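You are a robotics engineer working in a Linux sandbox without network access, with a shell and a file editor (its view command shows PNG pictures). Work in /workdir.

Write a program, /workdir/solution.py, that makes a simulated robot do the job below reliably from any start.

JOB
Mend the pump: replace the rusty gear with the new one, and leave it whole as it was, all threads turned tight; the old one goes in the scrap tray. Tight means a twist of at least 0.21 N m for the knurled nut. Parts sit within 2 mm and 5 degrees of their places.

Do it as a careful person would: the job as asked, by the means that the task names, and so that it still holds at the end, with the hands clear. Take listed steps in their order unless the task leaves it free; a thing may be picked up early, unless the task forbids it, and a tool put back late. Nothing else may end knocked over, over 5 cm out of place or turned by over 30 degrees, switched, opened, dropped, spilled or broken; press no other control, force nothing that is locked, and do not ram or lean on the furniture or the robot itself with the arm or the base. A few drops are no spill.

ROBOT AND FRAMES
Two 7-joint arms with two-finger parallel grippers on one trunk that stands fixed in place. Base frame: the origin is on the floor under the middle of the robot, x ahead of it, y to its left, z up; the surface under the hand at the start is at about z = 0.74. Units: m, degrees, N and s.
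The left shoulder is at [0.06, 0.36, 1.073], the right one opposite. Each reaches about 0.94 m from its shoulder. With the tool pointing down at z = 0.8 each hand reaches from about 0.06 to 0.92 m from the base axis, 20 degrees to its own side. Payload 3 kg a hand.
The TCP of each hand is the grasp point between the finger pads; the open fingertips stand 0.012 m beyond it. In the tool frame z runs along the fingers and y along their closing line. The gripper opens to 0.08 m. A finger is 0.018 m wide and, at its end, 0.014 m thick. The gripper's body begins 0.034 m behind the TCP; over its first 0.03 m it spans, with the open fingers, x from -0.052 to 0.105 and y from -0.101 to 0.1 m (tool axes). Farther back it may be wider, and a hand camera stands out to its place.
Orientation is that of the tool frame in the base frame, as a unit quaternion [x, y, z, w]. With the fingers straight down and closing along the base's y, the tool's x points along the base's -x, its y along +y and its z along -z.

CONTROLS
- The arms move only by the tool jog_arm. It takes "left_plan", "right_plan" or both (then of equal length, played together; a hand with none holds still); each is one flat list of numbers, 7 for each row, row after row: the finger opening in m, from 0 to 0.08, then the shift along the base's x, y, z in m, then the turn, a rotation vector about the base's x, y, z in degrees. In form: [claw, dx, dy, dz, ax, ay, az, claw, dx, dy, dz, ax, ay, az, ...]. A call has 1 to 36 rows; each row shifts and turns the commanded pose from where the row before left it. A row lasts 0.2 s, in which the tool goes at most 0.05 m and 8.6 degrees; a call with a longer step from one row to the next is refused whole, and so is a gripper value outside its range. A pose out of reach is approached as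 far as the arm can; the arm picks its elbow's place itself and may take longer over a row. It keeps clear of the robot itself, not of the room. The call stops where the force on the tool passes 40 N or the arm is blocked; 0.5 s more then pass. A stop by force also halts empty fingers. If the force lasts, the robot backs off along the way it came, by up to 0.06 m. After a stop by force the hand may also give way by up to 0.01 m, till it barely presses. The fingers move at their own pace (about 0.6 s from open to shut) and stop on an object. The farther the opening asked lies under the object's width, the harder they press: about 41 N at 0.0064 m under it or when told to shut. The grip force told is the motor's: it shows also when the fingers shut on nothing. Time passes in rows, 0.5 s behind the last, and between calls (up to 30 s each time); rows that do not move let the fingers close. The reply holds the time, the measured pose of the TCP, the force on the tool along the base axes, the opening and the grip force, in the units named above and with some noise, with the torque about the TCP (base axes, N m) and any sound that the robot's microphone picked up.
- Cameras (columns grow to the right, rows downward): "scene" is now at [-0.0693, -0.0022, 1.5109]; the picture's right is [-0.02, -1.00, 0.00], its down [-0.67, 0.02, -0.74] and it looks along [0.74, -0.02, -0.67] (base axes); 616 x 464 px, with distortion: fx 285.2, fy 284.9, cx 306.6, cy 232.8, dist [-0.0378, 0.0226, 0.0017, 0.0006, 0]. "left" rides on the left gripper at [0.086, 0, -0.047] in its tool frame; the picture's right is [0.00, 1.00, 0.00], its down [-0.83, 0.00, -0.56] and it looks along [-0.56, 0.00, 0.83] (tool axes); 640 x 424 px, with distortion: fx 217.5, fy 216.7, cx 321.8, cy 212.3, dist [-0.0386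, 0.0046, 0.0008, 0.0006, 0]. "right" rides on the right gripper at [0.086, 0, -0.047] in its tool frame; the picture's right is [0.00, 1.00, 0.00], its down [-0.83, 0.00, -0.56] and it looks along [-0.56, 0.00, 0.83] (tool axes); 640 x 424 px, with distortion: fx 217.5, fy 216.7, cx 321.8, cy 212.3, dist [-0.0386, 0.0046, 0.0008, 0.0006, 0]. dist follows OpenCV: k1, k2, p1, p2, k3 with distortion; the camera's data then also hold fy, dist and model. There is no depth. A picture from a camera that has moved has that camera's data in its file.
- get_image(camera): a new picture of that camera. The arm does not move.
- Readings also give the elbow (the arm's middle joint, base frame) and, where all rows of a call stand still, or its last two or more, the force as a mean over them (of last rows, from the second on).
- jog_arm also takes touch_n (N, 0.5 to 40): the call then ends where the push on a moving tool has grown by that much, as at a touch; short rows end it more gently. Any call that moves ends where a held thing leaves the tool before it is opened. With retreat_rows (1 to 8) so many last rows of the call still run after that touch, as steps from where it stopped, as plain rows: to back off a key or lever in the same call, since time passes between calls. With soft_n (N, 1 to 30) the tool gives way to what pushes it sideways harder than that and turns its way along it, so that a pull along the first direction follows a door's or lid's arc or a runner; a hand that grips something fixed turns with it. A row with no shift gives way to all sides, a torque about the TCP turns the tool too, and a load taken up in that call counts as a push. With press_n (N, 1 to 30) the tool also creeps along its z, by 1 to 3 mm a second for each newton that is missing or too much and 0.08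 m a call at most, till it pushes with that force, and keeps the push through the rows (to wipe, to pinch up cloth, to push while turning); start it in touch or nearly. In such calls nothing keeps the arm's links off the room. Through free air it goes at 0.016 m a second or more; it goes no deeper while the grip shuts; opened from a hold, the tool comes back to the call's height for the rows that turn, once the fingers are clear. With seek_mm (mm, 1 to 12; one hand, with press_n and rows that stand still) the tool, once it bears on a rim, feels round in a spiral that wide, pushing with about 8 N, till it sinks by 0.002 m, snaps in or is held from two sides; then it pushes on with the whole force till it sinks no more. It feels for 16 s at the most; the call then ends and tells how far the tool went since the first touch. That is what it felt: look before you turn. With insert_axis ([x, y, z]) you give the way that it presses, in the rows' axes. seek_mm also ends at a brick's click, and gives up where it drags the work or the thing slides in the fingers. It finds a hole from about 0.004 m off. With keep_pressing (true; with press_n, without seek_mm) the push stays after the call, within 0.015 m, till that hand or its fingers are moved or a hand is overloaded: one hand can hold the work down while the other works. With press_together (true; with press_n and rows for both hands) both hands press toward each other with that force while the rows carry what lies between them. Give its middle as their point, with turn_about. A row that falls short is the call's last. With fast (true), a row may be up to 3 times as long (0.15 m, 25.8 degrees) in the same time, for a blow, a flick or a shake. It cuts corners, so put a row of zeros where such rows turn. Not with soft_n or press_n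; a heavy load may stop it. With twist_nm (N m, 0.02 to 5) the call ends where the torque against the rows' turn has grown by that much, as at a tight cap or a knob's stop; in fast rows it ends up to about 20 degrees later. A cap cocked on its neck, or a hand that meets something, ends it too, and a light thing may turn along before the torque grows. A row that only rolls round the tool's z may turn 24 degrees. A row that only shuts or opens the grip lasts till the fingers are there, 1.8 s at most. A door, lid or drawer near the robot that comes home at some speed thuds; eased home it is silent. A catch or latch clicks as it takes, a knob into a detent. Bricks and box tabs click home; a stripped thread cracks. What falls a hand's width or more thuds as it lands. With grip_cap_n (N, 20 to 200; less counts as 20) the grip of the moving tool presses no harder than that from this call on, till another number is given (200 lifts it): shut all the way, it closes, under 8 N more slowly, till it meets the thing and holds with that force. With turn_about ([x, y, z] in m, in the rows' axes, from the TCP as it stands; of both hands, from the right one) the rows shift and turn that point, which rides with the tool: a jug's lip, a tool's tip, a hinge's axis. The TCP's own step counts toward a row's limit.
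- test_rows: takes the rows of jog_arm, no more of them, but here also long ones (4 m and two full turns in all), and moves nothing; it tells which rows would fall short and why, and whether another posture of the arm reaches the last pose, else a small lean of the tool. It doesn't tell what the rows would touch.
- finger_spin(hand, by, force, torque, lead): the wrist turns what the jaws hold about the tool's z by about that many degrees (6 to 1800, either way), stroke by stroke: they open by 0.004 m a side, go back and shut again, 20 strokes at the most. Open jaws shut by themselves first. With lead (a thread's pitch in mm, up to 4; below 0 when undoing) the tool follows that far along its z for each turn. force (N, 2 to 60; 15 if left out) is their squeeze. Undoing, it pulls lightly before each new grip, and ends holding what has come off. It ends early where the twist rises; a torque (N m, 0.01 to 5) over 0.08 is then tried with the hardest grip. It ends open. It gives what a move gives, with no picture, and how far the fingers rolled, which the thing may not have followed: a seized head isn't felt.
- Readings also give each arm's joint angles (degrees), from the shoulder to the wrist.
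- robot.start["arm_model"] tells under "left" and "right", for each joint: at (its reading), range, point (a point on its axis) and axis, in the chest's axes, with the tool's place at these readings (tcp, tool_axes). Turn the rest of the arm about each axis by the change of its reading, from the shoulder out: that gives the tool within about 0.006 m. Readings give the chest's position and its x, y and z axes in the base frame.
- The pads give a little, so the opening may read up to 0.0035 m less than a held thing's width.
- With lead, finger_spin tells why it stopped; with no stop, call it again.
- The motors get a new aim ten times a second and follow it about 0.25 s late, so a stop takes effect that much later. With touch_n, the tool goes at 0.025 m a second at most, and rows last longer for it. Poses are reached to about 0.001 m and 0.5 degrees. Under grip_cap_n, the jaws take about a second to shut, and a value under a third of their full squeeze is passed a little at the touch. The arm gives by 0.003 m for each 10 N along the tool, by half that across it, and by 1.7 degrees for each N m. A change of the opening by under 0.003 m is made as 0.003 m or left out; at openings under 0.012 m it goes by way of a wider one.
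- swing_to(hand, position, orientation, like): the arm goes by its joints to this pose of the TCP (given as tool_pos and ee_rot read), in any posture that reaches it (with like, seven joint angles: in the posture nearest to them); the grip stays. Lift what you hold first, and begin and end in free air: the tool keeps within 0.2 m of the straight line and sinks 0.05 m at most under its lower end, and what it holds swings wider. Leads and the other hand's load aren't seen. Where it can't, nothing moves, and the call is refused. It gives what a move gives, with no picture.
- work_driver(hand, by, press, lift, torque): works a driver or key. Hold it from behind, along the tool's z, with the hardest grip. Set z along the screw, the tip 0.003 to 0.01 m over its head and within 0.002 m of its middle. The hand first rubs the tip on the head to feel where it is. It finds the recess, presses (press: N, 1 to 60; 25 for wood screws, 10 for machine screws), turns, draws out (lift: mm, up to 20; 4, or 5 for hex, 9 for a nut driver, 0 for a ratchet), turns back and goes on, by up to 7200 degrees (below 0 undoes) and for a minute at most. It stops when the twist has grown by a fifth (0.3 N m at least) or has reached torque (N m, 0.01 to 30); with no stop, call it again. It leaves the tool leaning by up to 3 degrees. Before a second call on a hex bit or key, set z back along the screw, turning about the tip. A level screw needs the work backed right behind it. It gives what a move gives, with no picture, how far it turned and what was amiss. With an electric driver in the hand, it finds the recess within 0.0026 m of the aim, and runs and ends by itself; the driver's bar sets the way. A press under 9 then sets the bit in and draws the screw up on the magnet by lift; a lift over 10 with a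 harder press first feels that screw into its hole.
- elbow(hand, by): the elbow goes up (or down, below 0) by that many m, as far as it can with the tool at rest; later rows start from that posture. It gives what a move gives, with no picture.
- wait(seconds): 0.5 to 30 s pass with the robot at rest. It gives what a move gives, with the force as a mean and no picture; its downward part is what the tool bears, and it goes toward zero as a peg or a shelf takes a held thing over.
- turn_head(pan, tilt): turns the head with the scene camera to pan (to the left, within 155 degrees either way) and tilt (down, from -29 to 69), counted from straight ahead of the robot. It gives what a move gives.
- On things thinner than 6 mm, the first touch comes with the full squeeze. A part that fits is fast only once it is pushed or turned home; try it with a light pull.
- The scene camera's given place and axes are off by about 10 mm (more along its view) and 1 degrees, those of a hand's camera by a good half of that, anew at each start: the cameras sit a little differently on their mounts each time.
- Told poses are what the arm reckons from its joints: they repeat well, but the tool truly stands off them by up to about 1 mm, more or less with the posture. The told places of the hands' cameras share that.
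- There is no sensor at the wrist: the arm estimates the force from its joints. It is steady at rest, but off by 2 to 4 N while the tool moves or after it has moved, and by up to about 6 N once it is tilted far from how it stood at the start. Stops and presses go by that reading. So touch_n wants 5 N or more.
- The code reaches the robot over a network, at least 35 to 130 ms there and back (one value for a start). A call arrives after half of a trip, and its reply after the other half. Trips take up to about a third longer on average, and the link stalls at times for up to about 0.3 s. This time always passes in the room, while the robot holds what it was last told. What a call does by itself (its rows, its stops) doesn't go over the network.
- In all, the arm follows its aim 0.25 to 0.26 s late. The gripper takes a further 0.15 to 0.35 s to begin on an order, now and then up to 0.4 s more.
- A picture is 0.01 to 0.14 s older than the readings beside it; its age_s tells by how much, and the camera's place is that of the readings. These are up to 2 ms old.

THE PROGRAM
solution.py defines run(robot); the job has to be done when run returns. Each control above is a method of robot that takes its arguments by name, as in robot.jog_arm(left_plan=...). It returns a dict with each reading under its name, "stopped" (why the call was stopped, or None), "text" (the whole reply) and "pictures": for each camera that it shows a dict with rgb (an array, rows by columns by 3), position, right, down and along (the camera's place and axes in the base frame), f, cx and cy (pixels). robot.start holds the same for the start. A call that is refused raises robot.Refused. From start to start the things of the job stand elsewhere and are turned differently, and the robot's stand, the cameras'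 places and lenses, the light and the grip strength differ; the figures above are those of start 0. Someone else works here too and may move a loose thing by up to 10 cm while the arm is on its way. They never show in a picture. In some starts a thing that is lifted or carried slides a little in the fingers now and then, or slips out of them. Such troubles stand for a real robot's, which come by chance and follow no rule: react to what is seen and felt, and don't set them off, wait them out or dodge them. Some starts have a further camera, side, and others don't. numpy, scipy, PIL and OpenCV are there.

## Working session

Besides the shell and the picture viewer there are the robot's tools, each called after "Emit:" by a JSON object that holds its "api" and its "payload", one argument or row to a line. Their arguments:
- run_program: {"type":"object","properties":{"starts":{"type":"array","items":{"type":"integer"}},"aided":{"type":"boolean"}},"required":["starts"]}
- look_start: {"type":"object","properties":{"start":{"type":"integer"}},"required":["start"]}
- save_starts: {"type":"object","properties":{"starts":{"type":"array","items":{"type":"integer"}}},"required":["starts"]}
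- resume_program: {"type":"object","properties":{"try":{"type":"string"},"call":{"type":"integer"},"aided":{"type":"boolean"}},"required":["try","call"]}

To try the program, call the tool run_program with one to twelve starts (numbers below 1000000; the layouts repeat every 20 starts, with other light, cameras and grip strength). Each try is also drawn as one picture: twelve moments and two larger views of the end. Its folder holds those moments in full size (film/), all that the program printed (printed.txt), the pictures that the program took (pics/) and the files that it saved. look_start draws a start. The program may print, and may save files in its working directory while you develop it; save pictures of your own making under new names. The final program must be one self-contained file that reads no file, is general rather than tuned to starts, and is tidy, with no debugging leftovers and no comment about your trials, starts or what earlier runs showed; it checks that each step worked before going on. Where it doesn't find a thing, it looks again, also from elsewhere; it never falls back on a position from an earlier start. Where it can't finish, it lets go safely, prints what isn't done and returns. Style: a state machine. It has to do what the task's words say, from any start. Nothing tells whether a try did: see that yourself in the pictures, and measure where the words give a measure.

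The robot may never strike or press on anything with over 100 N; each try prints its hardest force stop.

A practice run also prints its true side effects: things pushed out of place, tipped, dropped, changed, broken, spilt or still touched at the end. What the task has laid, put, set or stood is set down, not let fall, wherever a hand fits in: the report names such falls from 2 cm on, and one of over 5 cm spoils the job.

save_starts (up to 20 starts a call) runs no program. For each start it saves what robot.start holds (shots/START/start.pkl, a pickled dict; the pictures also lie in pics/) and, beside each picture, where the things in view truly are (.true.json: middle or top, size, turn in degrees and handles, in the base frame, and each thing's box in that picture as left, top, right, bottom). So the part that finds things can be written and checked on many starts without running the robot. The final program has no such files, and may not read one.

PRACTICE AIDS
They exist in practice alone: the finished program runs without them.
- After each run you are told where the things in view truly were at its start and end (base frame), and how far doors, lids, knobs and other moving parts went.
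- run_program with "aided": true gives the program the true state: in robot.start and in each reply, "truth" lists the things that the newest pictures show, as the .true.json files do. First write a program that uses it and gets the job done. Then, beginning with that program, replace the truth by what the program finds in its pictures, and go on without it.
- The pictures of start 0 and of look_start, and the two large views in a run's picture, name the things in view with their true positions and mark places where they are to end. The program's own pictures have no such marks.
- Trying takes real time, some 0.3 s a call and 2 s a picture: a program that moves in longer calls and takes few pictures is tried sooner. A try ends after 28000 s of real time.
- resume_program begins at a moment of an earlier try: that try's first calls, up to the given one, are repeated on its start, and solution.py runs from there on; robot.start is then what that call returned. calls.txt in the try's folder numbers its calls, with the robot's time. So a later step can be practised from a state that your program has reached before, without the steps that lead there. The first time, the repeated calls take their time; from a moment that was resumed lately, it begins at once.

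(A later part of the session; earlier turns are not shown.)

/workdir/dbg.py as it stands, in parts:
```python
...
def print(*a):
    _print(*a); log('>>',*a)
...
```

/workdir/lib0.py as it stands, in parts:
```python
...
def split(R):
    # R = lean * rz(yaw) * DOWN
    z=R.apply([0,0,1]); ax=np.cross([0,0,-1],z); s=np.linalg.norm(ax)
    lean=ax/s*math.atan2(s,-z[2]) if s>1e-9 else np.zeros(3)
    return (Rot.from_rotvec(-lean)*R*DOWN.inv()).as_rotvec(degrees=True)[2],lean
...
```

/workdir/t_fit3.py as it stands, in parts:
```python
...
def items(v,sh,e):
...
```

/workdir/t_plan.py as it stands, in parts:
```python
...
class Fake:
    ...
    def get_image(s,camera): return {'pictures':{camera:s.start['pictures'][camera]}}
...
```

```bash
cd /workdir && cmp solution.py clean_v3.py; cat > probe_tight.py <<'P'
import numpy as np
from scipy.spatial.transform import Rotation as R
def run(robot):
    S={'r':robot.start}
    def wr(a): return (a+180)%360-180
    def pos(): return np.array(S['r']['right_tool_pos'])
    def yaw():
        x=-R.from_quat(S['r']['right_ee_rot']).as_matrix()[:,0]; return np.degrees(np.arctan2(x[1],x[0]))
    def jog(claw,d=(0,0,0),a=0,n=1,**k):
        S['r']=robot.jog_arm(right_plan=[float(v) for v in [claw,*np.divide(d,n),0,0,a/n]*n+[claw,0,0,0,0,0,0]],**k)
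    def to(claw,p,y,step=.03,**k):
        d=np.subtract(p,pos()); a=wr(y-yaw()); jog(claw,d,a,int(max(np.linalg.norm(d)/step,abs(a)/7))+1,**k)
    def nuts(): return [t for t in S['r']['truth'] if t['name']=='knurled nut']
    S['r']=robot.get_image(camera='scene')
    places=sorted((t['centre'][:2] for t in nuts()),key=lambda c:c[1])
    for c in places:
        def nut(): 
            t=min(nuts(),key=lambda t:abs(t['centre'][1]-c[1])); return t['yaw'],t['centre'][2]
        to(.039,[*c,.93],75); S['r']=robot.get_image(camera='right')
        to(.039,[*c,.865],75,.01); to(.039,[*c,.865],75); to(.039,[*c,.842],75,.004,touch_n=8); to(.039,[*c,.842],75)
        seq=[nut()]; jog(.0275); jog(0.0)
        for k in range(50):
            jog(0.0,a=3); seq.append(nut())
            if seq[-1][1]>.8325: break
        print('nut at y',c[1],'from',seq[0],'past as-found by',wr(seq[-2][0]-seq[0][0])-33,'to',wr(seq[-1][0]-seq[0][0])-33,'z',seq[-1][1])
        jog(.032); jog(.032,(0,0,.08),0,6)
P
cp probe_tight.py solution.py; python3 - <<'P'
import glob,json,numpy as np
from PIL import Image, ImageDraw
pump={220:(.73,0),221:(.63,-.1),222:(.63,-.1)}
W=Image.new('RGB',(1600,3*330))
for r,(s,p) in enumerate(pump.items()):
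    fs=sorted(glob.glob(f'runs/048_start{s}/pics/*_right.png')+glob.glob(f'runs/048_start{s}/pics/*_left.png'))
    rows=[]
    for f in fs:
        j=json.load(open(f[:-3]+'json')); d=np.array([p[0],p[1]-.0195,.794])-j['position']
        z=d@j['along']
        if z<=0.02 or np.linalg.norm(d)>.25: continue
        u=321+217*(d@j['right'])/z; v=212+217*(d@j['down'])/z
        if not(20<u<620 and 20<v<410): continue
        a=np.asarray(Image.open(f).convert('RGB')).astype(float)
        P=np.array([[p[0]+x,p[1]+y,.802] for x in(-.02,.02) for y in(-.04,-.02,0,.02,.04)])-j['position']
        U=(321+217*(P@j['right'])/(P@j['along'])).clip(0,639).astype(int);V=(212+217*(P@j['down'])/(P@j['along'])).clip(0,423).astype(int)
        c=a[V,U]; rows.append((f,u,v,np.mean(c[:,0]>1.6*c[:,2])))
    k=max(i for i,x in enumerate(rows) if x[3]>.5)
    while rows[k-1][3]>.3: k-=1
    for c,(f,u,v,b) in enumerate(rows[k-3:k+2]):
        im=Image.open(f).crop((int(u)-100,int(v)-103,int(u)+100,int(v)+103)).resize((320,330)); ImageDraw.Draw(im).text((5,5),f'{s} '+f.split('/')[-1],fill=(255,255,0))
        W.paste(im,(c*320,r*330))
W.save('/tmp/gears2.png')
P
```

```text
(no output)
```

View /tmp/gears2.png

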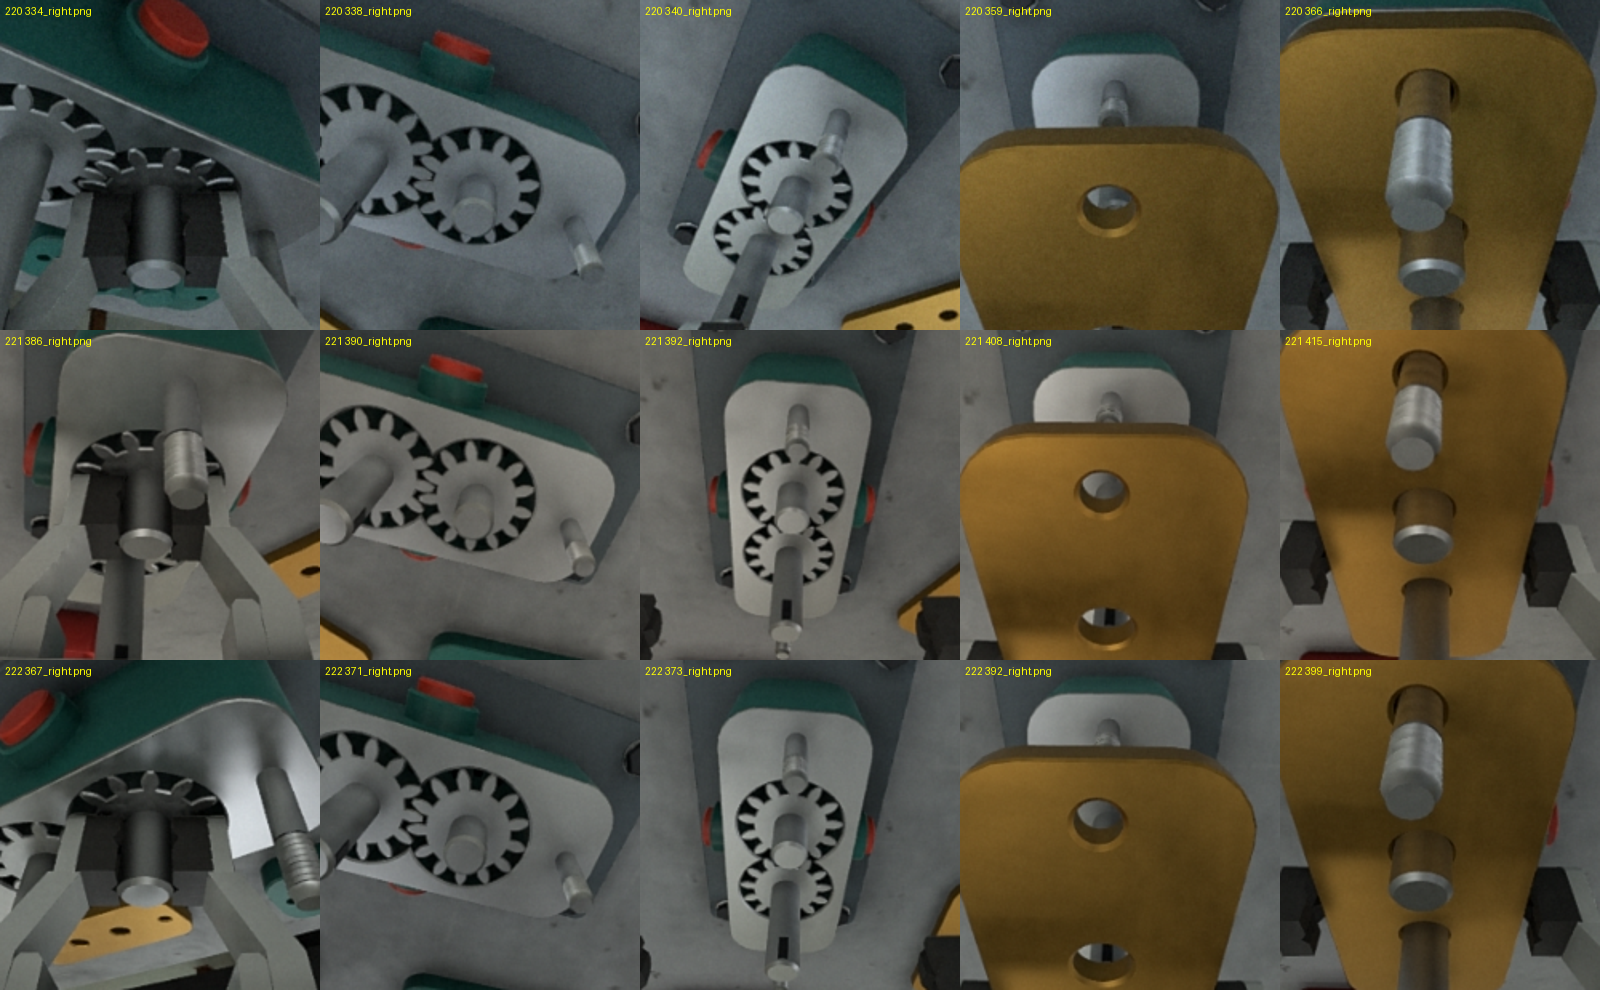

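Emit:
{"api": "resume_program", "payload": {
  "try": "048_start220",
  "call": 603,
  "aided": true
}}

```text
start 220: the program crashed; ended at 1309 s after 1 calls; force stops 0; side effects: none; picture: runs/049_start220/film.png
truly, at the start (base frame, m): drive gear middle [0.73, 0.019, 0.798], turned -90.0 degrees; new gear middle [0.75, -0.345, 0.767], turned -123.0 degrees; wear plate middle [0.73, 0.0, 0.798], turned -90.0 degrees; pump cover middle [0.73, 0.0, 0.813], turned -90.0 degrees; knurled nut middle [0.73, 0.058, 0.832], turned -90.0 degrees; knurled nut middle [0.73, -0.058, 0.832], turned -90.0 degrees; scrap top [0.78, 0.3, 0.744], turned -90.0 degrees; scrap tray middle [0.78, 0.3, 0.755], turned -90.0 degrees; gear block middle [0.79, -0.24, 0.752], turned -90.0 degrees
truly, at the end (base frame, m): drive gear middle [0.73, 0.019, 0.799], turned -89.0 degrees; new gear middle [0.73, -0.02, 0.787], turned -91.0 degrees; wear plate middle [0.73, 0.0, 0.798], turned -90.0 degrees; pump cover middle [0.73, 0.0, 0.813], turned -90.0 degrees; knurled nut middle [0.73, 0.058, 0.832], turned 42.0 degrees; knurled nut middle [0.73, -0.058, 0.832], turned 84.0 degrees; rusty gear middle [0.781, 0.3, 0.771], turned -105.0 degrees; scrap top [0.78, 0.3, 0.744], turned -90.0 degrees
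Traceback (most recent call last):
  File "solution.py", line 19, in run
    to(.039,[*c,.93],75); S['r']=robot.get_image(camera='right')
    ~~^^^^^^^^^^^^^^^^^^
  File "solution.py", line 12, in to
    d=np.subtract(p,pos()); a=wr(y-yaw()); jog(claw,d,a,int(max(np.linalg.norm(d)/step,abs(a)/7))+1,**k)
                    ~~~^^
  File "solution.py", line 6, in pos
    def pos(): return np.array(S['r']['right_tool_pos'])
                               ~~~~~~^^^^^^^^^^^^^^^^^^
KeyError: 'right_tool_pos'
```

```bash
cd /workdir && sed -i "s/S\['r'\]=robot.get_image(camera='scene')/S['r']={**robot.wait(seconds=.5),**robot.get_image(camera='scene')}/; s/S\['r'\]=robot.get_image(camera='right')/S['r']={**S['r'],**robot.get_image(camera='right')}/" probe_tight.py && cp probe_tight.py solution.py && grep -n get_image solution.py
```

```text
14:    S['r']={**robot.wait(seconds=.5),**robot.get_image(camera='scene')}
19:        to(.039,[*c,.93],75); S['r']={**S['r'],**robot.get_image(camera='right')}
```

Emit:
{"api": "resume_program", "payload": {
  "try": "048_start220",
  "call": 603,
  "aided": true
}}

```text
start 220: the program ran to its end; ended at 1404 s after 82 calls; force stops 0; side effects: none; picture: runs/050_start220/film.png
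truly, at the start (base frame, m): drive gear middle [0.73, 0.019, 0.798], turned -90.0 degrees; new gear middle [0.75, -0.345, 0.767], turned -123.0 degrees; wear plate middle [0.73, 0.0, 0.798], turned -90.0 degrees; pump cover middle [0.73, 0.0, 0.813], turned -90.0 degrees; knurled nut middle [0.73, 0.058, 0.832], turned -90.0 degrees; knurled nut middle [0.73, -0.058, 0.832], turned -90.0 degrees; scrap top [0.78, 0.3, 0.744], turned -90.0 degrees; scrap tray middle [0.78, 0.3, 0.755], turned -90.0 degrees; gear block middle [0.79, -0.24, 0.752], turned -90.0 degrees
truly, at the end (base frame, m): drive gear middle [0.73, 0.019, 0.799], turned -89.0 degrees; wear plate middle [0.73, 0.0, 0.798], turned -90.0 degrees; pump cover middle [0.73, 0.0, 0.813], turned -90.0 degrees; knurled nut middle [0.73, 0.058, 0.833], turned 104.0 degrees; knurled nut middle [0.73, -0.058, 0.833], turned 147.0 degrees; rusty gear middle [0.781, 0.3, 0.771], turned -105.0 degrees; scrap top [0.78, 0.3, 0.744], turned -90.0 degrees; scrap tray middle [0.78, 0.3, 0.755], turned -90.0 degrees; gear pump leaflet middle [1.041, 0.025, 0.873], turned -106.0 degrees; gear block middle [0.79, -0.24, 0.752], turned -90.0 degrees
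nut at y -0.058 from (84.0, 0.832) past as-found by 27.0 to 30.0 z 0.833
nut at y 0.058 from (42.0, 0.832) past as-found by 26.0 to 29.0 z 0.833
```

Emit:
{"api": "resume_program", "payload": {
  "try": "048_start221",
  "call": 622,
  "aided": true
}}

```text
start 221: the program ran to its end; ended at 1480 s after 66 calls; force stops 0; side effects: none; picture: runs/051_start221/film.png
truly, at the start (base frame, m): drive gear middle [0.63, -0.081, 0.798], turned -90.0 degrees; new gear middle [0.666, -0.258, 0.762], turned 86.0 degrees; wear plate middle [0.63, -0.1, 0.798], turned -90.0 degrees; pump cover middle [0.63, -0.1, 0.813], turned -90.0 degrees; knurled nut middle [0.63, -0.042, 0.832], turned -90.0 degrees; knurled nut middle [0.63, -0.158, 0.832], turned -90.0 degrees; scrap top [0.68, 0.2, 0.744], turned -90.0 degrees; scrap tray middle [0.68, 0.2, 0.755], turned -90.0 degrees; gear block middle [0.739, -0.279, 0.752], turned -98.0 degrees
truly, at the end (base frame, m): drive gear middle [0.63, -0.081, 0.799], turned -90.0 degrees; new gear middle [0.63, -0.12, 0.787], turned -90.0 degrees; wear plate middle [0.63, -0.1, 0.798], turned -90.0 degrees; pump cover middle [0.63, -0.1, 0.813], turned -90.0 degrees; knurled nut middle [0.63, -0.042, 0.833], turned 178.0 degrees; knurled nut middle [0.63, -0.158, 0.833], turned 163.0 degrees; rusty gear middle [0.681, 0.169, 0.771], turned -16.0 degrees; scrap top [0.68, 0.2, 0.744], turned -90.0 degrees; scrap tray middle [0.68, 0.2, 0.755], turned -90.0 degrees; gear block middle [0.739, -0.279, 0.752], turned -98.0 degrees; gear pump leaflet middle [0.951, -0.169, 0.873], turned -90.0 degrees
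nut at y -0.158 from (97.0, 0.832) past as-found by 30.0 to 33.0 z 0.833
nut at y -0.042 from (117.0, 0.832) past as-found by 25.0 to 28.0 z 0.833
```

Emit:
{"api": "resume_program", "payload": {
  "try": "048_start222",
  "call": 634,
  "aided": true
}}

```text
start 222: the program ran to its end; ended at 1466 s after 67 calls; force stops 0; side effects: none; picture: runs/052_start222/film.png
truly, at the start (base frame, m): drive gear middle [0.63, -0.081, 0.798], turned -90.0 degrees; new gear middle [0.57, -0.302, 0.767], turned 82.0 degrees; wear plate middle [0.63, -0.1, 0.798], turned -90.0 degrees; pump cover middle [0.63, -0.1, 0.813], turned -90.0 degrees; knurled nut middle [0.63, -0.042, 0.832], turned -90.0 degrees; knurled nut middle [0.63, -0.158, 0.832], turned -90.0 degrees; scrap top [0.68, 0.2, 0.744], turned -90.0 degrees; gear block middle [0.69, -0.34, 0.752], turned -90.0 degrees; scrap tray middle [0.68, 0.2, 0.755], turned -90.0 degrees; gear pump leaflet middle [0.914, -0.156, 0.873], turned -102.0 degrees
truly, at the end (base frame, m): drive gear middle [0.63, -0.081, 0.799], turned -89.0 degrees; new gear middle [0.63, -0.119, 0.787], turned 47.0 degrees; wear plate middle [0.63, -0.1, 0.798], turned -90.0 degrees; pump cover middle [0.63, -0.1, 0.813], turned -90.0 degrees; knurled nut middle [0.63, -0.042, 0.833], turned 177.0 degrees; knurled nut middle [0.63, -0.158, 0.833], turned 177.0 degrees; rusty gear middle [0.682, 0.171, 0.771], turned -15.0 degrees; scrap top [0.68, 0.2, 0.744], turned -90.0 degrees; scrap tray middle [0.68, 0.2, 0.755], turned -90.0 degrees; gear pump leaflet middle [0.914, -0.156, 0.873], turned -102.0 degrees; gear block middle [0.69, -0.34, 0.752], turned -90.0 degrees
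nut at y -0.158 from (126.0, 0.832) past as-found by 15.0 to 18.0 z 0.833
nut at y -0.042 from (111.0, 0.832) past as-found by 30.0 to 33.0 z 0.833
```

Emit:
{"api": "resume_program", "payload": {
  "try": "048_start223",
  "call": 766,
  "aided": true
}}

```text
start 223: the program ran to its end; ended at 1771 s after 120 calls; force stops 0; side effects: none; picture: runs/053_start223/film.png
truly, at the start (base frame, m): drive gear middle [0.63, -0.081, 0.798], turned -90.0 degrees; new gear middle [0.58, -0.298, 0.767], turned -177.0 degrees; wear plate middle [0.63, -0.1, 0.798], turned -90.0 degrees; pump cover middle [0.63, -0.1, 0.813], turned -90.0 degrees; knurled nut middle [0.63, -0.042, 0.832], turned -90.0 degrees; knurled nut middle [0.63, -0.158, 0.832], turned -90.0 degrees; scrap top [0.68, 0.2, 0.744], turned -90.0 degrees; scrap tray middle [0.68, 0.2, 0.755], turned -90.0 degrees; gear block middle [0.69, -0.34, 0.752], turned -90.0 degrees; gear pump leaflet middle [0.956, -0.14, 0.873], turned -79.0 degrees
truly, at the end (base frame, m): drive gear middle [0.63, -0.081, 0.799], turned -90.0 degrees; new gear middle [0.63, -0.12, 0.787], turned -146.0 degrees; wear plate middle [0.63, -0.1, 0.798], turned -90.0 degrees; pump cover middle [0.63, -0.1, 0.813], turned -90.0 degrees; knurled nut middle [0.63, -0.042, 0.833], turned 133.0 degrees; knurled nut middle [0.63, -0.158, 0.832], turned 73.0 degrees; rusty gear middle [0.678, 0.172, 0.771], turned 74.0 degrees; scrap top [0.68, 0.2, 0.744], turned -90.0 degrees; scrap tray middle [0.68, 0.2, 0.755], turned -90.0 degrees; gear pump leaflet middle [0.956, -0.14, 0.873], turned -79.0 degrees; gear block middle [0.69, -0.34, 0.752], turned -90.0 degrees
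nut at y -0.158 from (60.0, 0.832) past as-found by -20.0 to -20.0 z 0.832
nut at y -0.042 from (77.0, 0.832) past as-found by 20.0 to 23.0 z 0.833
```

Emit:
{"api": "resume_program", "payload": {
  "try": "048_start224",
  "call": 652,
  "aided": true
}}

```text
start 224: the program ran to its end; ended at 1530 s after 66 calls; force stops 0; side effects: none; picture: runs/054_start224/film.png
truly, at the start (base frame, m): drive gear middle [0.68, -0.131, 0.798], turned -90.0 degrees; new gear middle [0.688, -0.491, 0.767], turned 124.0 degrees; wear plate middle [0.68, -0.15, 0.798], turned -90.0 degrees; pump cover middle [0.68, -0.15, 0.813], turned -90.0 degrees; knurled nut middle [0.68, -0.092, 0.832], turned -90.0 degrees; knurled nut middle [0.68, -0.208, 0.832], turned -90.0 degrees; scrap top [0.73, 0.15, 0.744], turned -90.0 degrees; scrap tray middle [0.73, 0.15, 0.755], turned -90.0 degrees; gear block middle [0.74, -0.39, 0.752], turned -90.0 degrees
truly, at the end (base frame, m): drive gear middle [0.68, -0.131, 0.799], turned -89.0 degrees; new gear middle [0.68, -0.17, 0.787], turned -174.0 degrees; wear plate middle [0.68, -0.15, 0.798], turned -90.0 degrees; pump cover middle [0.68, -0.15, 0.813], turned -90.0 degrees; knurled nut middle [0.68, -0.092, 0.833], turned 121.0 degrees; knurled nut middle [0.68, -0.208, 0.833], turned 133.0 degrees; rusty gear middle [0.714, 0.119, 0.771], turned 44.0 degrees; scrap top [0.73, 0.15, 0.744], turned -90.0 degrees; gear pump leaflet middle [0.951, -0.132, 0.873], turned -92.0 degrees; scrap tray middle [0.73, 0.15, 0.755], turned -90.0 degrees; gear block middle [0.74, -0.39, 0.752], turned -90.0 degrees
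nut at y -0.208 from (76.0, 0.832) past as-found by 21.0 to 24.0 z 0.833
nut at y -0.092 from (63.0, 0.832) past as-found by 22.0 to 25.0 z 0.833
```

Emit:
{"api": "resume_program", "payload": {
  "try": "048_start225",
  "call": 597,
  "aided": true
}}

```text
start 225: the program ran to its end; ended at 1388 s after 96 calls; force stops 0; side effects: none; picture: runs/055_start225/film.png
truly, at the start (base frame, m): drive gear middle [0.63, -0.081, 0.798], turned -90.0 degrees; new gear middle [0.608, -0.31, 0.767], turned -154.0 degrees; wear plate middle [0.63, -0.1, 0.798], turned -90.0 degrees; pump cover middle [0.63, -0.1, 0.813], turned -90.0 degrees; knurled nut middle [0.63, -0.042, 0.832], turned -90.0 degrees; knurled nut middle [0.63, -0.158, 0.832], turned -90.0 degrees; scrap top [0.68, 0.2, 0.744], turned -90.0 degrees; gear block middle [0.69, -0.34, 0.752], turned -90.0 degrees; scrap tray middle [0.68, 0.2, 0.755], turned -90.0 degrees; gear pump leaflet middle [0.887, -0.163, 0.873], turned -95.0 degrees
truly, at the end (base frame, m): drive gear middle [0.63, -0.081, 0.799], turned -90.0 degrees; new gear middle [0.63, -0.12, 0.787], turned -117.0 degrees; wear plate middle [0.63, -0.1, 0.798], turned -90.0 degrees; pump cover middle [0.63, -0.1, 0.813], turned -90.0 degrees; knurled nut middle [0.63, -0.042, 0.833], turned 135.0 degrees; knurled nut middle [0.63, -0.158, 0.832], turned 44.0 degrees; rusty gear middle [0.678, 0.172, 0.771], turned 75.0 degrees; scrap top [0.68, 0.2, 0.744], turned -90.0 degrees; gear pump leaflet middle [0.887, -0.163, 0.873], turned -95.0 degrees; scrap tray middle [0.68, 0.2, 0.755], turned -90.0 degrees; gear block middle [0.69, -0.34, 0.752], turned -90.0 degrees
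nut at y -0.158 from (31.0, 0.832) past as-found by -20.0 to -20.0 z 0.832
nut at y -0.042 from (66.0, 0.832) past as-found by 33.0 to 36.0 z 0.833
```

Emit:
{"api": "resume_program", "payload": {
  "try": "048_start226",
  "call": 630,
  "aided": true
}}

```text
start 226: the program ran to its end; ended at 1508 s after 94 calls; force stops 0; side effects: none; picture: runs/056_start226/film.png
truly, at the start (base frame, m): drive gear middle [0.73, -0.081, 0.798], turned -90.0 degrees; new gear middle [0.627, -0.111, 0.767], turned 17.0 degrees; wear plate middle [0.73, -0.1, 0.798], turned -90.0 degrees; pump cover middle [0.73, -0.1, 0.813], turned -90.0 degrees; knurled nut middle [0.73, -0.042, 0.832], turned -90.0 degrees; knurled nut middle [0.73, -0.158, 0.832], turned -90.0 degrees; scrap top [0.78, 0.2, 0.744], turned -90.0 degrees; scrap tray middle [0.78, 0.2, 0.755], turned -90.0 degrees
truly, at the end (base frame, m): drive gear middle [0.73, -0.081, 0.799], turned -90.0 degrees; new gear middle [0.73, -0.119, 0.787], turned 48.0 degrees; wear plate middle [0.73, -0.1, 0.798], turned -90.0 degrees; pump cover middle [0.73, -0.1, 0.813], turned -90.0 degrees; knurled nut middle [0.73, -0.042, 0.833], turned 166.0 degrees; knurled nut middle [0.73, -0.158, 0.832], turned -174.0 degrees; rusty gear middle [0.761, 0.17, 0.771], turned -135.0 degrees; scrap top [0.78, 0.2, 0.744], turned -90.0 degrees; scrap tray middle [0.78, 0.2, 0.755], turned -90.0 degrees; gear pump leaflet middle [1.037, -0.094, 0.873], turned -107.0 degrees; gear block middle [0.79, -0.34, 0.752], turned -90.0 degrees
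nut at y -0.158 from (173.0, 0.832) past as-found by -20.0 to -20.0 z 0.832
nut at y -0.042 from (105.0, 0.832) past as-found by 25.0 to 28.0 z 0.833
```

Emit:
{"api": "resume_program", "payload": {
  "try": "048_start227",
  "call": 610,
  "aided": true
}}

```text
start 227: the program ran to its end; ended at 1368 s after 72 calls; force stops 0; side effects: none; picture: runs/057_start227/film.png
truly, at the start (base frame, m): drive gear middle [0.73, -0.081, 0.798], turned -90.0 degrees; new gear middle [0.839, -0.21, 0.767], turned -94.0 degrees; wear plate middle [0.73, -0.1, 0.798], turned -90.0 degrees; pump cover middle [0.73, -0.1, 0.813], turned -90.0 degrees; knurled nut middle [0.73, -0.042, 0.832], turned -90.0 degrees; knurled nut middle [0.73, -0.158, 0.832], turned -90.0 degrees; scrap top [0.78, 0.2, 0.744], turned -90.0 degrees; scrap tray middle [0.78, 0.2, 0.755], turned -90.0 degrees; gear block middle [0.79, -0.34, 0.752], turned -90.0 degrees
truly, at the end (base frame, m): drive gear middle [0.73, -0.081, 0.799], turned -90.0 degrees; new gear middle [0.73, -0.119, 0.787], turned 104.0 degrees; wear plate middle [0.73, -0.1, 0.798], turned -90.0 degrees; pump cover middle [0.73, -0.1, 0.813], turned -90.0 degrees; knurled nut middle [0.73, -0.042, 0.833], turned 135.0 degrees; knurled nut middle [0.73, -0.158, 0.833], turned 103.0 degrees; rusty gear middle [0.761, 0.171, 0.771], turned -135.0 degrees; scrap top [0.78, 0.2, 0.744], turned -90.0 degrees; scrap tray middle [0.78, 0.2, 0.755], turned -90.0 degrees; gear pump leaflet middle [1.044, -0.131, 0.873], turned -91.0 degrees; gear block middle [0.79, -0.34, 0.752], turned -90.0 degrees
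nut at y -0.158 from (41.0, 0.832) past as-found by 27.0 to 29.0 z 0.833
nut at y -0.042 from (83.0, 0.832) past as-found by 16.0 to 19.0 z 0.833
```

Emit:
{"api": "resume_program", "payload": {
  "try": "048_start228",
  "call": 604,
  "aided": true
}}

```text
start 228: the program ran to its end; ended at 1407 s after 93 calls; force stops 0; side effects: none; picture: runs/058_start228/film.png
truly, at the start (base frame, m): drive gear middle [0.63, -0.181, 0.798], turned -90.0 degrees; new gear middle [0.76, -0.24, 0.767], turned 31.0 degrees; wear plate middle [0.63, -0.2, 0.798], turned -90.0 degrees; pump cover middle [0.63, -0.2, 0.813], turned -90.0 degrees; knurled nut middle [0.63, -0.142, 0.832], turned -90.0 degrees; knurled nut middle [0.63, -0.258, 0.832], turned -90.0 degrees; scrap top [0.68, 0.1, 0.744], turned -90.0 degrees; scrap tray middle [0.68, 0.1, 0.755], turned -90.0 degrees; gear block middle [0.69, -0.44, 0.752], turned -90.0 degrees
truly, at the end (base frame, m): drive gear middle [0.63, -0.181, 0.799], turned -89.0 degrees; new gear middle [0.63, -0.219, 0.787], turned 48.0 degrees; wear plate middle [0.63, -0.2, 0.798], turned -90.0 degrees; pump cover middle [0.63, -0.2, 0.813], turned -90.0 degrees; knurled nut middle [0.63, -0.142, 0.833], turned 74.0 degrees; knurled nut middle [0.63, -0.258, 0.832], turned -87.0 degrees; rusty gear middle [0.678, 0.098, 0.771], turned -75.0 degrees; scrap top [0.68, 0.1, 0.744], turned -90.0 degrees; scrap tray middle [0.68, 0.1, 0.755], turned -90.0 degrees; gear pump leaflet middle [0.949, -0.124, 0.873], turned -76.0 degrees; gear block middle [0.69, -0.44, 0.752], turned -90.0 degrees
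nut at y -0.258 from (-100.0, 0.832) past as-found by -21.0 to -20.0 z 0.832
nut at y -0.142 from (14.0, 0.832) past as-found by 24.0 to 27.0 z 0.833
```

Emit:
{"api": "resume_program", "payload": {
  "try": "048_start229",
  "call": 594,
  "aided": true
}}

```text
start 229: the program ran to its end; ended at 1413 s after 84 calls; force stops 0; side effects: none; picture: runs/059_start229/film.png
truly, at the start (base frame, m): drive gear middle [0.63, -0.181, 0.798], turned -90.0 degrees; new gear middle [0.74, -0.299, 0.767], turned -57.0 degrees; wear plate middle [0.63, -0.2, 0.798], turned -90.0 degrees; pump cover middle [0.63, -0.2, 0.813], turned -90.0 degrees; knurled nut middle [0.63, -0.142, 0.832], turned -90.0 degrees; knurled nut middle [0.63, -0.258, 0.832], turned -90.0 degrees; scrap top [0.68, 0.1, 0.744], turned -90.0 degrees; scrap tray middle [0.68, 0.1, 0.755], turned -90.0 degrees; gear block middle [0.69, -0.44, 0.752], turned -90.0 degrees
truly, at the end (base frame, m): drive gear middle [0.63, -0.181, 0.799], turned -90.0 degrees; new gear middle [0.63, -0.22, 0.786], turned -33.0 degrees; wear plate middle [0.63, -0.2, 0.798], turned -90.0 degrees; pump cover middle [0.63, -0.2, 0.813], turned -90.0 degrees; knurled nut middle [0.63, -0.142, 0.833], turned 132.0 degrees; knurled nut middle [0.63, -0.258, 0.833], turned 129.0 degrees; rusty gear middle [0.68, 0.1, 0.771], turned -75.0 degrees; scrap top [0.68, 0.1, 0.744], turned -90.0 degrees; scrap tray middle [0.68, 0.1, 0.755], turned -90.0 degrees; gear block middle [0.69, -0.44, 0.752], turned -90.0 degrees; gear pump leaflet middle [0.969, -0.195, 0.873], turned -82.0 degrees
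nut at y -0.258 from (54.0, 0.832) past as-found by 39.0 to 42.0 z 0.833
nut at y -0.142 from (60.0, 0.832) past as-found by 36.0 to 39.0 z 0.833
```

```bash
cd /workdir && python3 - <<'P'
s=open('probe_tight.py').read()
s=s.replace("jog(0.0,a=3); seq.append(nut())","""jog(0.0,a=3); seq.append(nut())
            if k<9 or k%8==0: print(k,'hand',pos(),round(yaw(),1),'gap',S['r']['right_finger_gap'],'q7',S['r']['right_joint angles'][6],'Tz',S['r']['right_wrist_torque'][2],'nut',seq[-1],(S['r']['stopped'] or '')[:80])""")
s=s.replace("for c in places:","for c in places[:1]:")
open('solution.py','w').write(s)
P
```

```text
(no output)
```

Emit:
{"api": "resume_program", "payload": {
  "try": "048_start228",
  "call": 604,
  "aided": true
}}

```text
start 228: the program ran to its end; ended at 1369 s after 62 calls; force stops 0; side effects: none; picture: runs/060_start228/film.png
truly, at the start (base frame, m): drive gear middle [0.63, -0.181, 0.798], turned -90.0 degrees; new gear middle [0.76, -0.24, 0.767], turned 31.0 degrees; wear plate middle [0.63, -0.2, 0.798], turned -90.0 degrees; pump cover middle [0.63, -0.2, 0.813], turned -90.0 degrees; knurled nut middle [0.63, -0.142, 0.832], turned -90.0 degrees; knurled nut middle [0.63, -0.258, 0.832], turned -90.0 degrees; scrap top [0.68, 0.1, 0.744], turned -90.0 degrees; scrap tray middle [0.68, 0.1, 0.755], turned -90.0 degrees; gear block middle [0.69, -0.44, 0.752], turned -90.0 degrees
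truly, at the end (base frame, m): drive gear middle [0.63, -0.181, 0.799], turned -89.0 degrees; wear plate middle [0.63, -0.2, 0.798], turned -90.0 degrees; pump cover middle [0.63, -0.2, 0.813], turned -90.0 degrees; knurled nut middle [0.63, -0.142, 0.832], turned 14.0 degrees; knurled nut middle [0.63, -0.258, 0.832], turned -87.0 degrees; rusty gear middle [0.678, 0.098, 0.771], turned -75.0 degrees; scrap top [0.68, 0.1, 0.744], turned -90.0 degrees; gear block middle [0.69, -0.44, 0.752], turned -90.0 degrees; gear pump leaflet middle [0.949, -0.124, 0.873], turned -76.0 degrees; scrap tray middle [0.68, 0.1, 0.755], turned -90.0 degrees
0 hand [ 0.6299 -0.2584  0.8424] 77.5 gap 0.0274 q7 -63.1 Tz -0.24 nut (-100.0, 0.832) 
1 hand [ 0.6299 -0.2583  0.8425] 80.8 gap 0.0274 q7 -66.1 Tz -0.22 nut (-99.0, 0.832) 
2 hand [ 0.6298 -0.2585  0.8425] 83.8 gap 0.0274 q7 -68.9 Tz -0.26 nut (-99.0, 0.832) 
3 hand [ 0.6298 -0.2584  0.8425] 86.7 gap 0.0274 q7 -71.4 Tz -0.25 nut (-99.0, 0.832) 
4 hand [ 0.6298 -0.2584  0.8425] 89.7 gap 0.0273 q7 -74.0 Tz -0.23 nut (-99.0, 0.832) 
5 hand [ 0.6298 -0.2586  0.8425] 92.4 gap 0.0273 q7 -76.6 Tz -0.16 nut (-98.0, 0.832) 
6 hand [ 0.6298 -0.2587  0.8425] 95.3 gap 0.0272 q7 -79.1 Tz -0.35 nut (-98.0, 0.832) 
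7 hand [ 0.6298 -0.2581  0.8426] 98.6 gap 0.027 q7 -82.0 Tz -0.16 nut (-98.0, 0.832) 
8 hand [ 0.6297 -0.2581  0.8427] 101.9 gap 0.027 q7 -85.0 Tz 0.02 nut (-98.0, 0.832) 
16 hand [ 0.6297 -0.2585  0.8427] 125.4 gap 0.0272 q7 -106.0 Tz -0.17 nut (-96.0, 0.832) 
24 hand [ 0.6298 -0.2586  0.8426] 149.7 gap 0.0276 q7 -127.7 Tz -0.17 nut (-94.0, 0.832) 
32 hand [ 0.6299 -0.2586  0.8426] 173.5 gap 0.0272 q7 -149.2 Tz -0.38 nut (-92.0, 0.832) 
40 hand [ 0.6297 -0.2586  0.8426] -162.2 gap 0.027 q7 -171.0 Tz -0.28 nut (-90.0, 0.832) 
48 hand [ 0.6298 -0.2586  0.8427] -138.4 gap 0.0274 q7 -192.2 Tz -0.14 nut (-87.0, 0.832) 
nut at y -0.258 from (-100.0, 0.832) past as-found by -20.0 to -20.0 z 0.832
```

```bash
cd /workdir && python3 - <<'P'
s=open('probe_tight.py').read()
s=s.replace("""        for k in range(50):
""","""        for k in range(200):
            if k and k%45==0:
                print('after',3*k,'degrees of the fingers the nut is at',seq[-1])
                jog(.039); jog(.039,a=-135,n=20); to(.039,[*c,.842],75); jog(.0275); jog(0.0)
""")
s=s.replace("for c in places:","for c in places[:1]:")
open('solution.py','w').write(s)
P
```

```text
(no output)
```

Emit:
{"api": "resume_program", "payload": {
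  "try": "048_start228",
  "call": 604,
  "aided": true
}}

```text
start 228: the program ran to its end; ended at 1391 s after 79 calls; force stops 0; side effects: none; picture: runs/061_start228/film.png
truly, at the start (base frame, m): drive gear middle [0.63, -0.181, 0.798], turned -90.0 degrees; new gear middle [0.76, -0.24, 0.767], turned 31.0 degrees; wear plate middle [0.63, -0.2, 0.798], turned -90.0 degrees; pump cover middle [0.63, -0.2, 0.813], turned -90.0 degrees; knurled nut middle [0.63, -0.142, 0.832], turned -90.0 degrees; knurled nut middle [0.63, -0.258, 0.832], turned -90.0 degrees; scrap top [0.68, 0.1, 0.744], turned -90.0 degrees; scrap tray middle [0.68, 0.1, 0.755], turned -90.0 degrees; gear block middle [0.69, -0.44, 0.752], turned -90.0 degrees
truly, at the end (base frame, m): drive gear middle [0.63, -0.181, 0.799], turned -89.0 degrees; wear plate middle [0.63, -0.2, 0.798], turned -90.0 degrees; pump cover middle [0.63, -0.2, 0.813], turned -90.0 degrees; knurled nut middle [0.63, -0.142, 0.832], turned 14.0 degrees; knurled nut middle [0.63, -0.258, 0.833], turned -38.0 degrees; rusty gear middle [0.678, 0.098, 0.771], turned -75.0 degrees; scrap top [0.68, 0.1, 0.744], turned -90.0 degrees; gear block middle [0.69, -0.44, 0.752], turned -90.0 degrees; gear pump leaflet middle [0.949, -0.124, 0.873], turned -76.0 degrees; scrap tray middle [0.68, 0.1, 0.755], turned -90.0 degrees
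after 135 degrees of the fingers the nut is at (-89.0, 0.832)
nut at y -0.258 from (-100.0, 0.832) past as-found by 26.0 to 29.0 z 0.833
```

Emit:
{"api": "resume_program", "payload": {
  "try": "048_start226",
  "call": 630,
  "aided": true
}}

```text
start 226: the program ran to its end; ended at 1444 s after 36 calls; force stops 0; side effects: none; picture: runs/062_start226/film.png
truly, at the start (base frame, m): drive gear middle [0.73, -0.081, 0.798], turned -90.0 degrees; new gear middle [0.627, -0.111, 0.767], turned 17.0 degrees; wear plate middle [0.73, -0.1, 0.798], turned -90.0 degrees; pump cover middle [0.73, -0.1, 0.813], turned -90.0 degrees; knurled nut middle [0.73, -0.042, 0.832], turned -90.0 degrees; knurled nut middle [0.73, -0.158, 0.832], turned -90.0 degrees; scrap top [0.78, 0.2, 0.744], turned -90.0 degrees; scrap tray middle [0.78, 0.2, 0.755], turned -90.0 degrees
truly, at the end (base frame, m): drive gear middle [0.73, -0.081, 0.799], turned -90.0 degrees; wear plate middle [0.73, -0.1, 0.798], turned -90.0 degrees; pump cover middle [0.73, -0.1, 0.813], turned -90.0 degrees; knurled nut middle [0.73, -0.042, 0.832], turned 105.0 degrees; knurled nut middle [0.73, -0.158, 0.833], turned -118.0 degrees; rusty gear middle [0.761, 0.17, 0.771], turned -135.0 degrees; scrap top [0.78, 0.2, 0.744], turned -90.0 degrees; gear block middle [0.79, -0.34, 0.752], turned -90.0 degrees; gear pump leaflet middle [1.037, -0.094, 0.873], turned -107.0 degrees; scrap tray middle [0.78, 0.2, 0.755], turned -90.0 degrees
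nut at y -0.158 from (173.0, 0.832) past as-found by 33.0 to 36.0 z 0.833
```

Emit:
{"api": "resume_program", "payload": {
  "try": "048_start225",
  "call": 597,
  "aided": true
}}

```text
start 225: the program ran to its end; ended at 1373 s after 82 calls; force stops 0; side effects: none; picture: runs/063_start225/film.png
truly, at the start (base frame, m): drive gear middle [0.63, -0.081, 0.798], turned -90.0 degrees; new gear middle [0.608, -0.31, 0.767], turned -154.0 degrees; wear plate middle [0.63, -0.1, 0.798], turned -90.0 degrees; pump cover middle [0.63, -0.1, 0.813], turned -90.0 degrees; knurled nut middle [0.63, -0.042, 0.832], turned -90.0 degrees; knurled nut middle [0.63, -0.158, 0.832], turned -90.0 degrees; scrap top [0.68, 0.2, 0.744], turned -90.0 degrees; gear block middle [0.69, -0.34, 0.752], turned -90.0 degrees; scrap tray middle [0.68, 0.2, 0.755], turned -90.0 degrees; gear pump leaflet middle [0.887, -0.163, 0.873], turned -95.0 degrees
truly, at the end (base frame, m): drive gear middle [0.63, -0.081, 0.799], turned -90.0 degrees; wear plate middle [0.63, -0.1, 0.798], turned -90.0 degrees; pump cover middle [0.63, -0.1, 0.813], turned -90.0 degrees; knurled nut middle [0.63, -0.042, 0.832], turned 66.0 degrees; knurled nut middle [0.63, -0.158, 0.833], turned 104.0 degrees; rusty gear middle [0.678, 0.172, 0.771], turned 75.0 degrees; scrap top [0.68, 0.2, 0.744], turned -90.0 degrees; gear block middle [0.69, -0.34, 0.752], turned -90.0 degrees; gear pump leaflet middle [0.887, -0.163, 0.873], turned -95.0 degrees; scrap tray middle [0.68, 0.2, 0.755], turned -90.0 degrees
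after 135 degrees of the fingers the nut is at (45.0, 0.832)
nut at y -0.158 from (31.0, 0.832) past as-found by 37.0 to 40.0 z 0.833
```

Emit:
{"api": "resume_program", "payload": {
  "try": "048_start223",
  "call": 766,
  "aided": true
}}

```text
start 223: the program ran to its end; ended at 1684 s after 38 calls; force stops 0; side effects: none; picture: runs/064_start223/film.png
truly, at the start (base frame, m): drive gear middle [0.63, -0.081, 0.798], turned -90.0 degrees; new gear middle [0.58, -0.298, 0.767], turned -177.0 degrees; wear plate middle [0.63, -0.1, 0.798], turned -90.0 degrees; pump cover middle [0.63, -0.1, 0.813], turned -90.0 degrees; knurled nut middle [0.63, -0.042, 0.832], turned -90.0 degrees; knurled nut middle [0.63, -0.158, 0.832], turned -90.0 degrees; scrap top [0.68, 0.2, 0.744], turned -90.0 degrees; scrap tray middle [0.68, 0.2, 0.755], turned -90.0 degrees; gear block middle [0.69, -0.34, 0.752], turned -90.0 degrees; gear pump leaflet middle [0.956, -0.14, 0.873], turned -79.0 degrees
truly, at the end (base frame, m): drive gear middle [0.63, -0.081, 0.799], turned -90.0 degrees; new gear middle [0.63, -0.12, 0.787], turned -146.0 degrees; wear plate middle [0.63, -0.1, 0.798], turned -90.0 degrees; pump cover middle [0.63, -0.1, 0.813], turned -90.0 degrees; knurled nut middle [0.63, -0.042, 0.832], turned 77.0 degrees; knurled nut middle [0.63, -0.158, 0.833], turned 126.0 degrees; rusty gear middle [0.678, 0.172, 0.771], turned 74.0 degrees; scrap top [0.68, 0.2, 0.744], turned -90.0 degrees; gear block middle [0.69, -0.34, 0.752], turned -90.0 degrees; gear pump leaflet middle [0.956, -0.14, 0.873], turned -79.0 degrees; scrap tray middle [0.68, 0.2, 0.755], turned -90.0 degrees
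nut at y -0.158 from (60.0, 0.832) past as-found by 30.0 to 33.0 z 0.833
```

```bash
cd /workdir && cp clean_v3.py solution.py && cmp solution.py runs/048_start229/solution.py && cmp solution.py runs/042_start210/solution.py && echo "solution.py is the file that ran in 042 and 048"; python3 -m py_compile solution.py && grep -n -E '^(import|from) ' solution.py; grep -n -i -E 'truth|debug|pickle|np\.load|imread|\bopen\(|trial' solution.py | wc -l; cat runs/042_start*/printed.txt runs/048_start*/printed.txt | grep -c 'left the tool'; grep -l 'left the tool' runs/042_start*/printed.txt runs/048_start*/printed.txt | wc -l
```

```text
solution.py is the file that ran in 042 and 048
11:import math
12:from contextlib import suppress
13:from enum import Enum, auto
14:from functools import cached_property
16:import cv2
17:import numpy as np
18:from numpy.linalg import norm
19:from scipy import ndimage
20:from scipy.optimize import least_squares, minimize
21:from scipy.spatial import ConvexHull, cKDTree
22:from scipy.spatial.transform import Rotation
0
10
6
```

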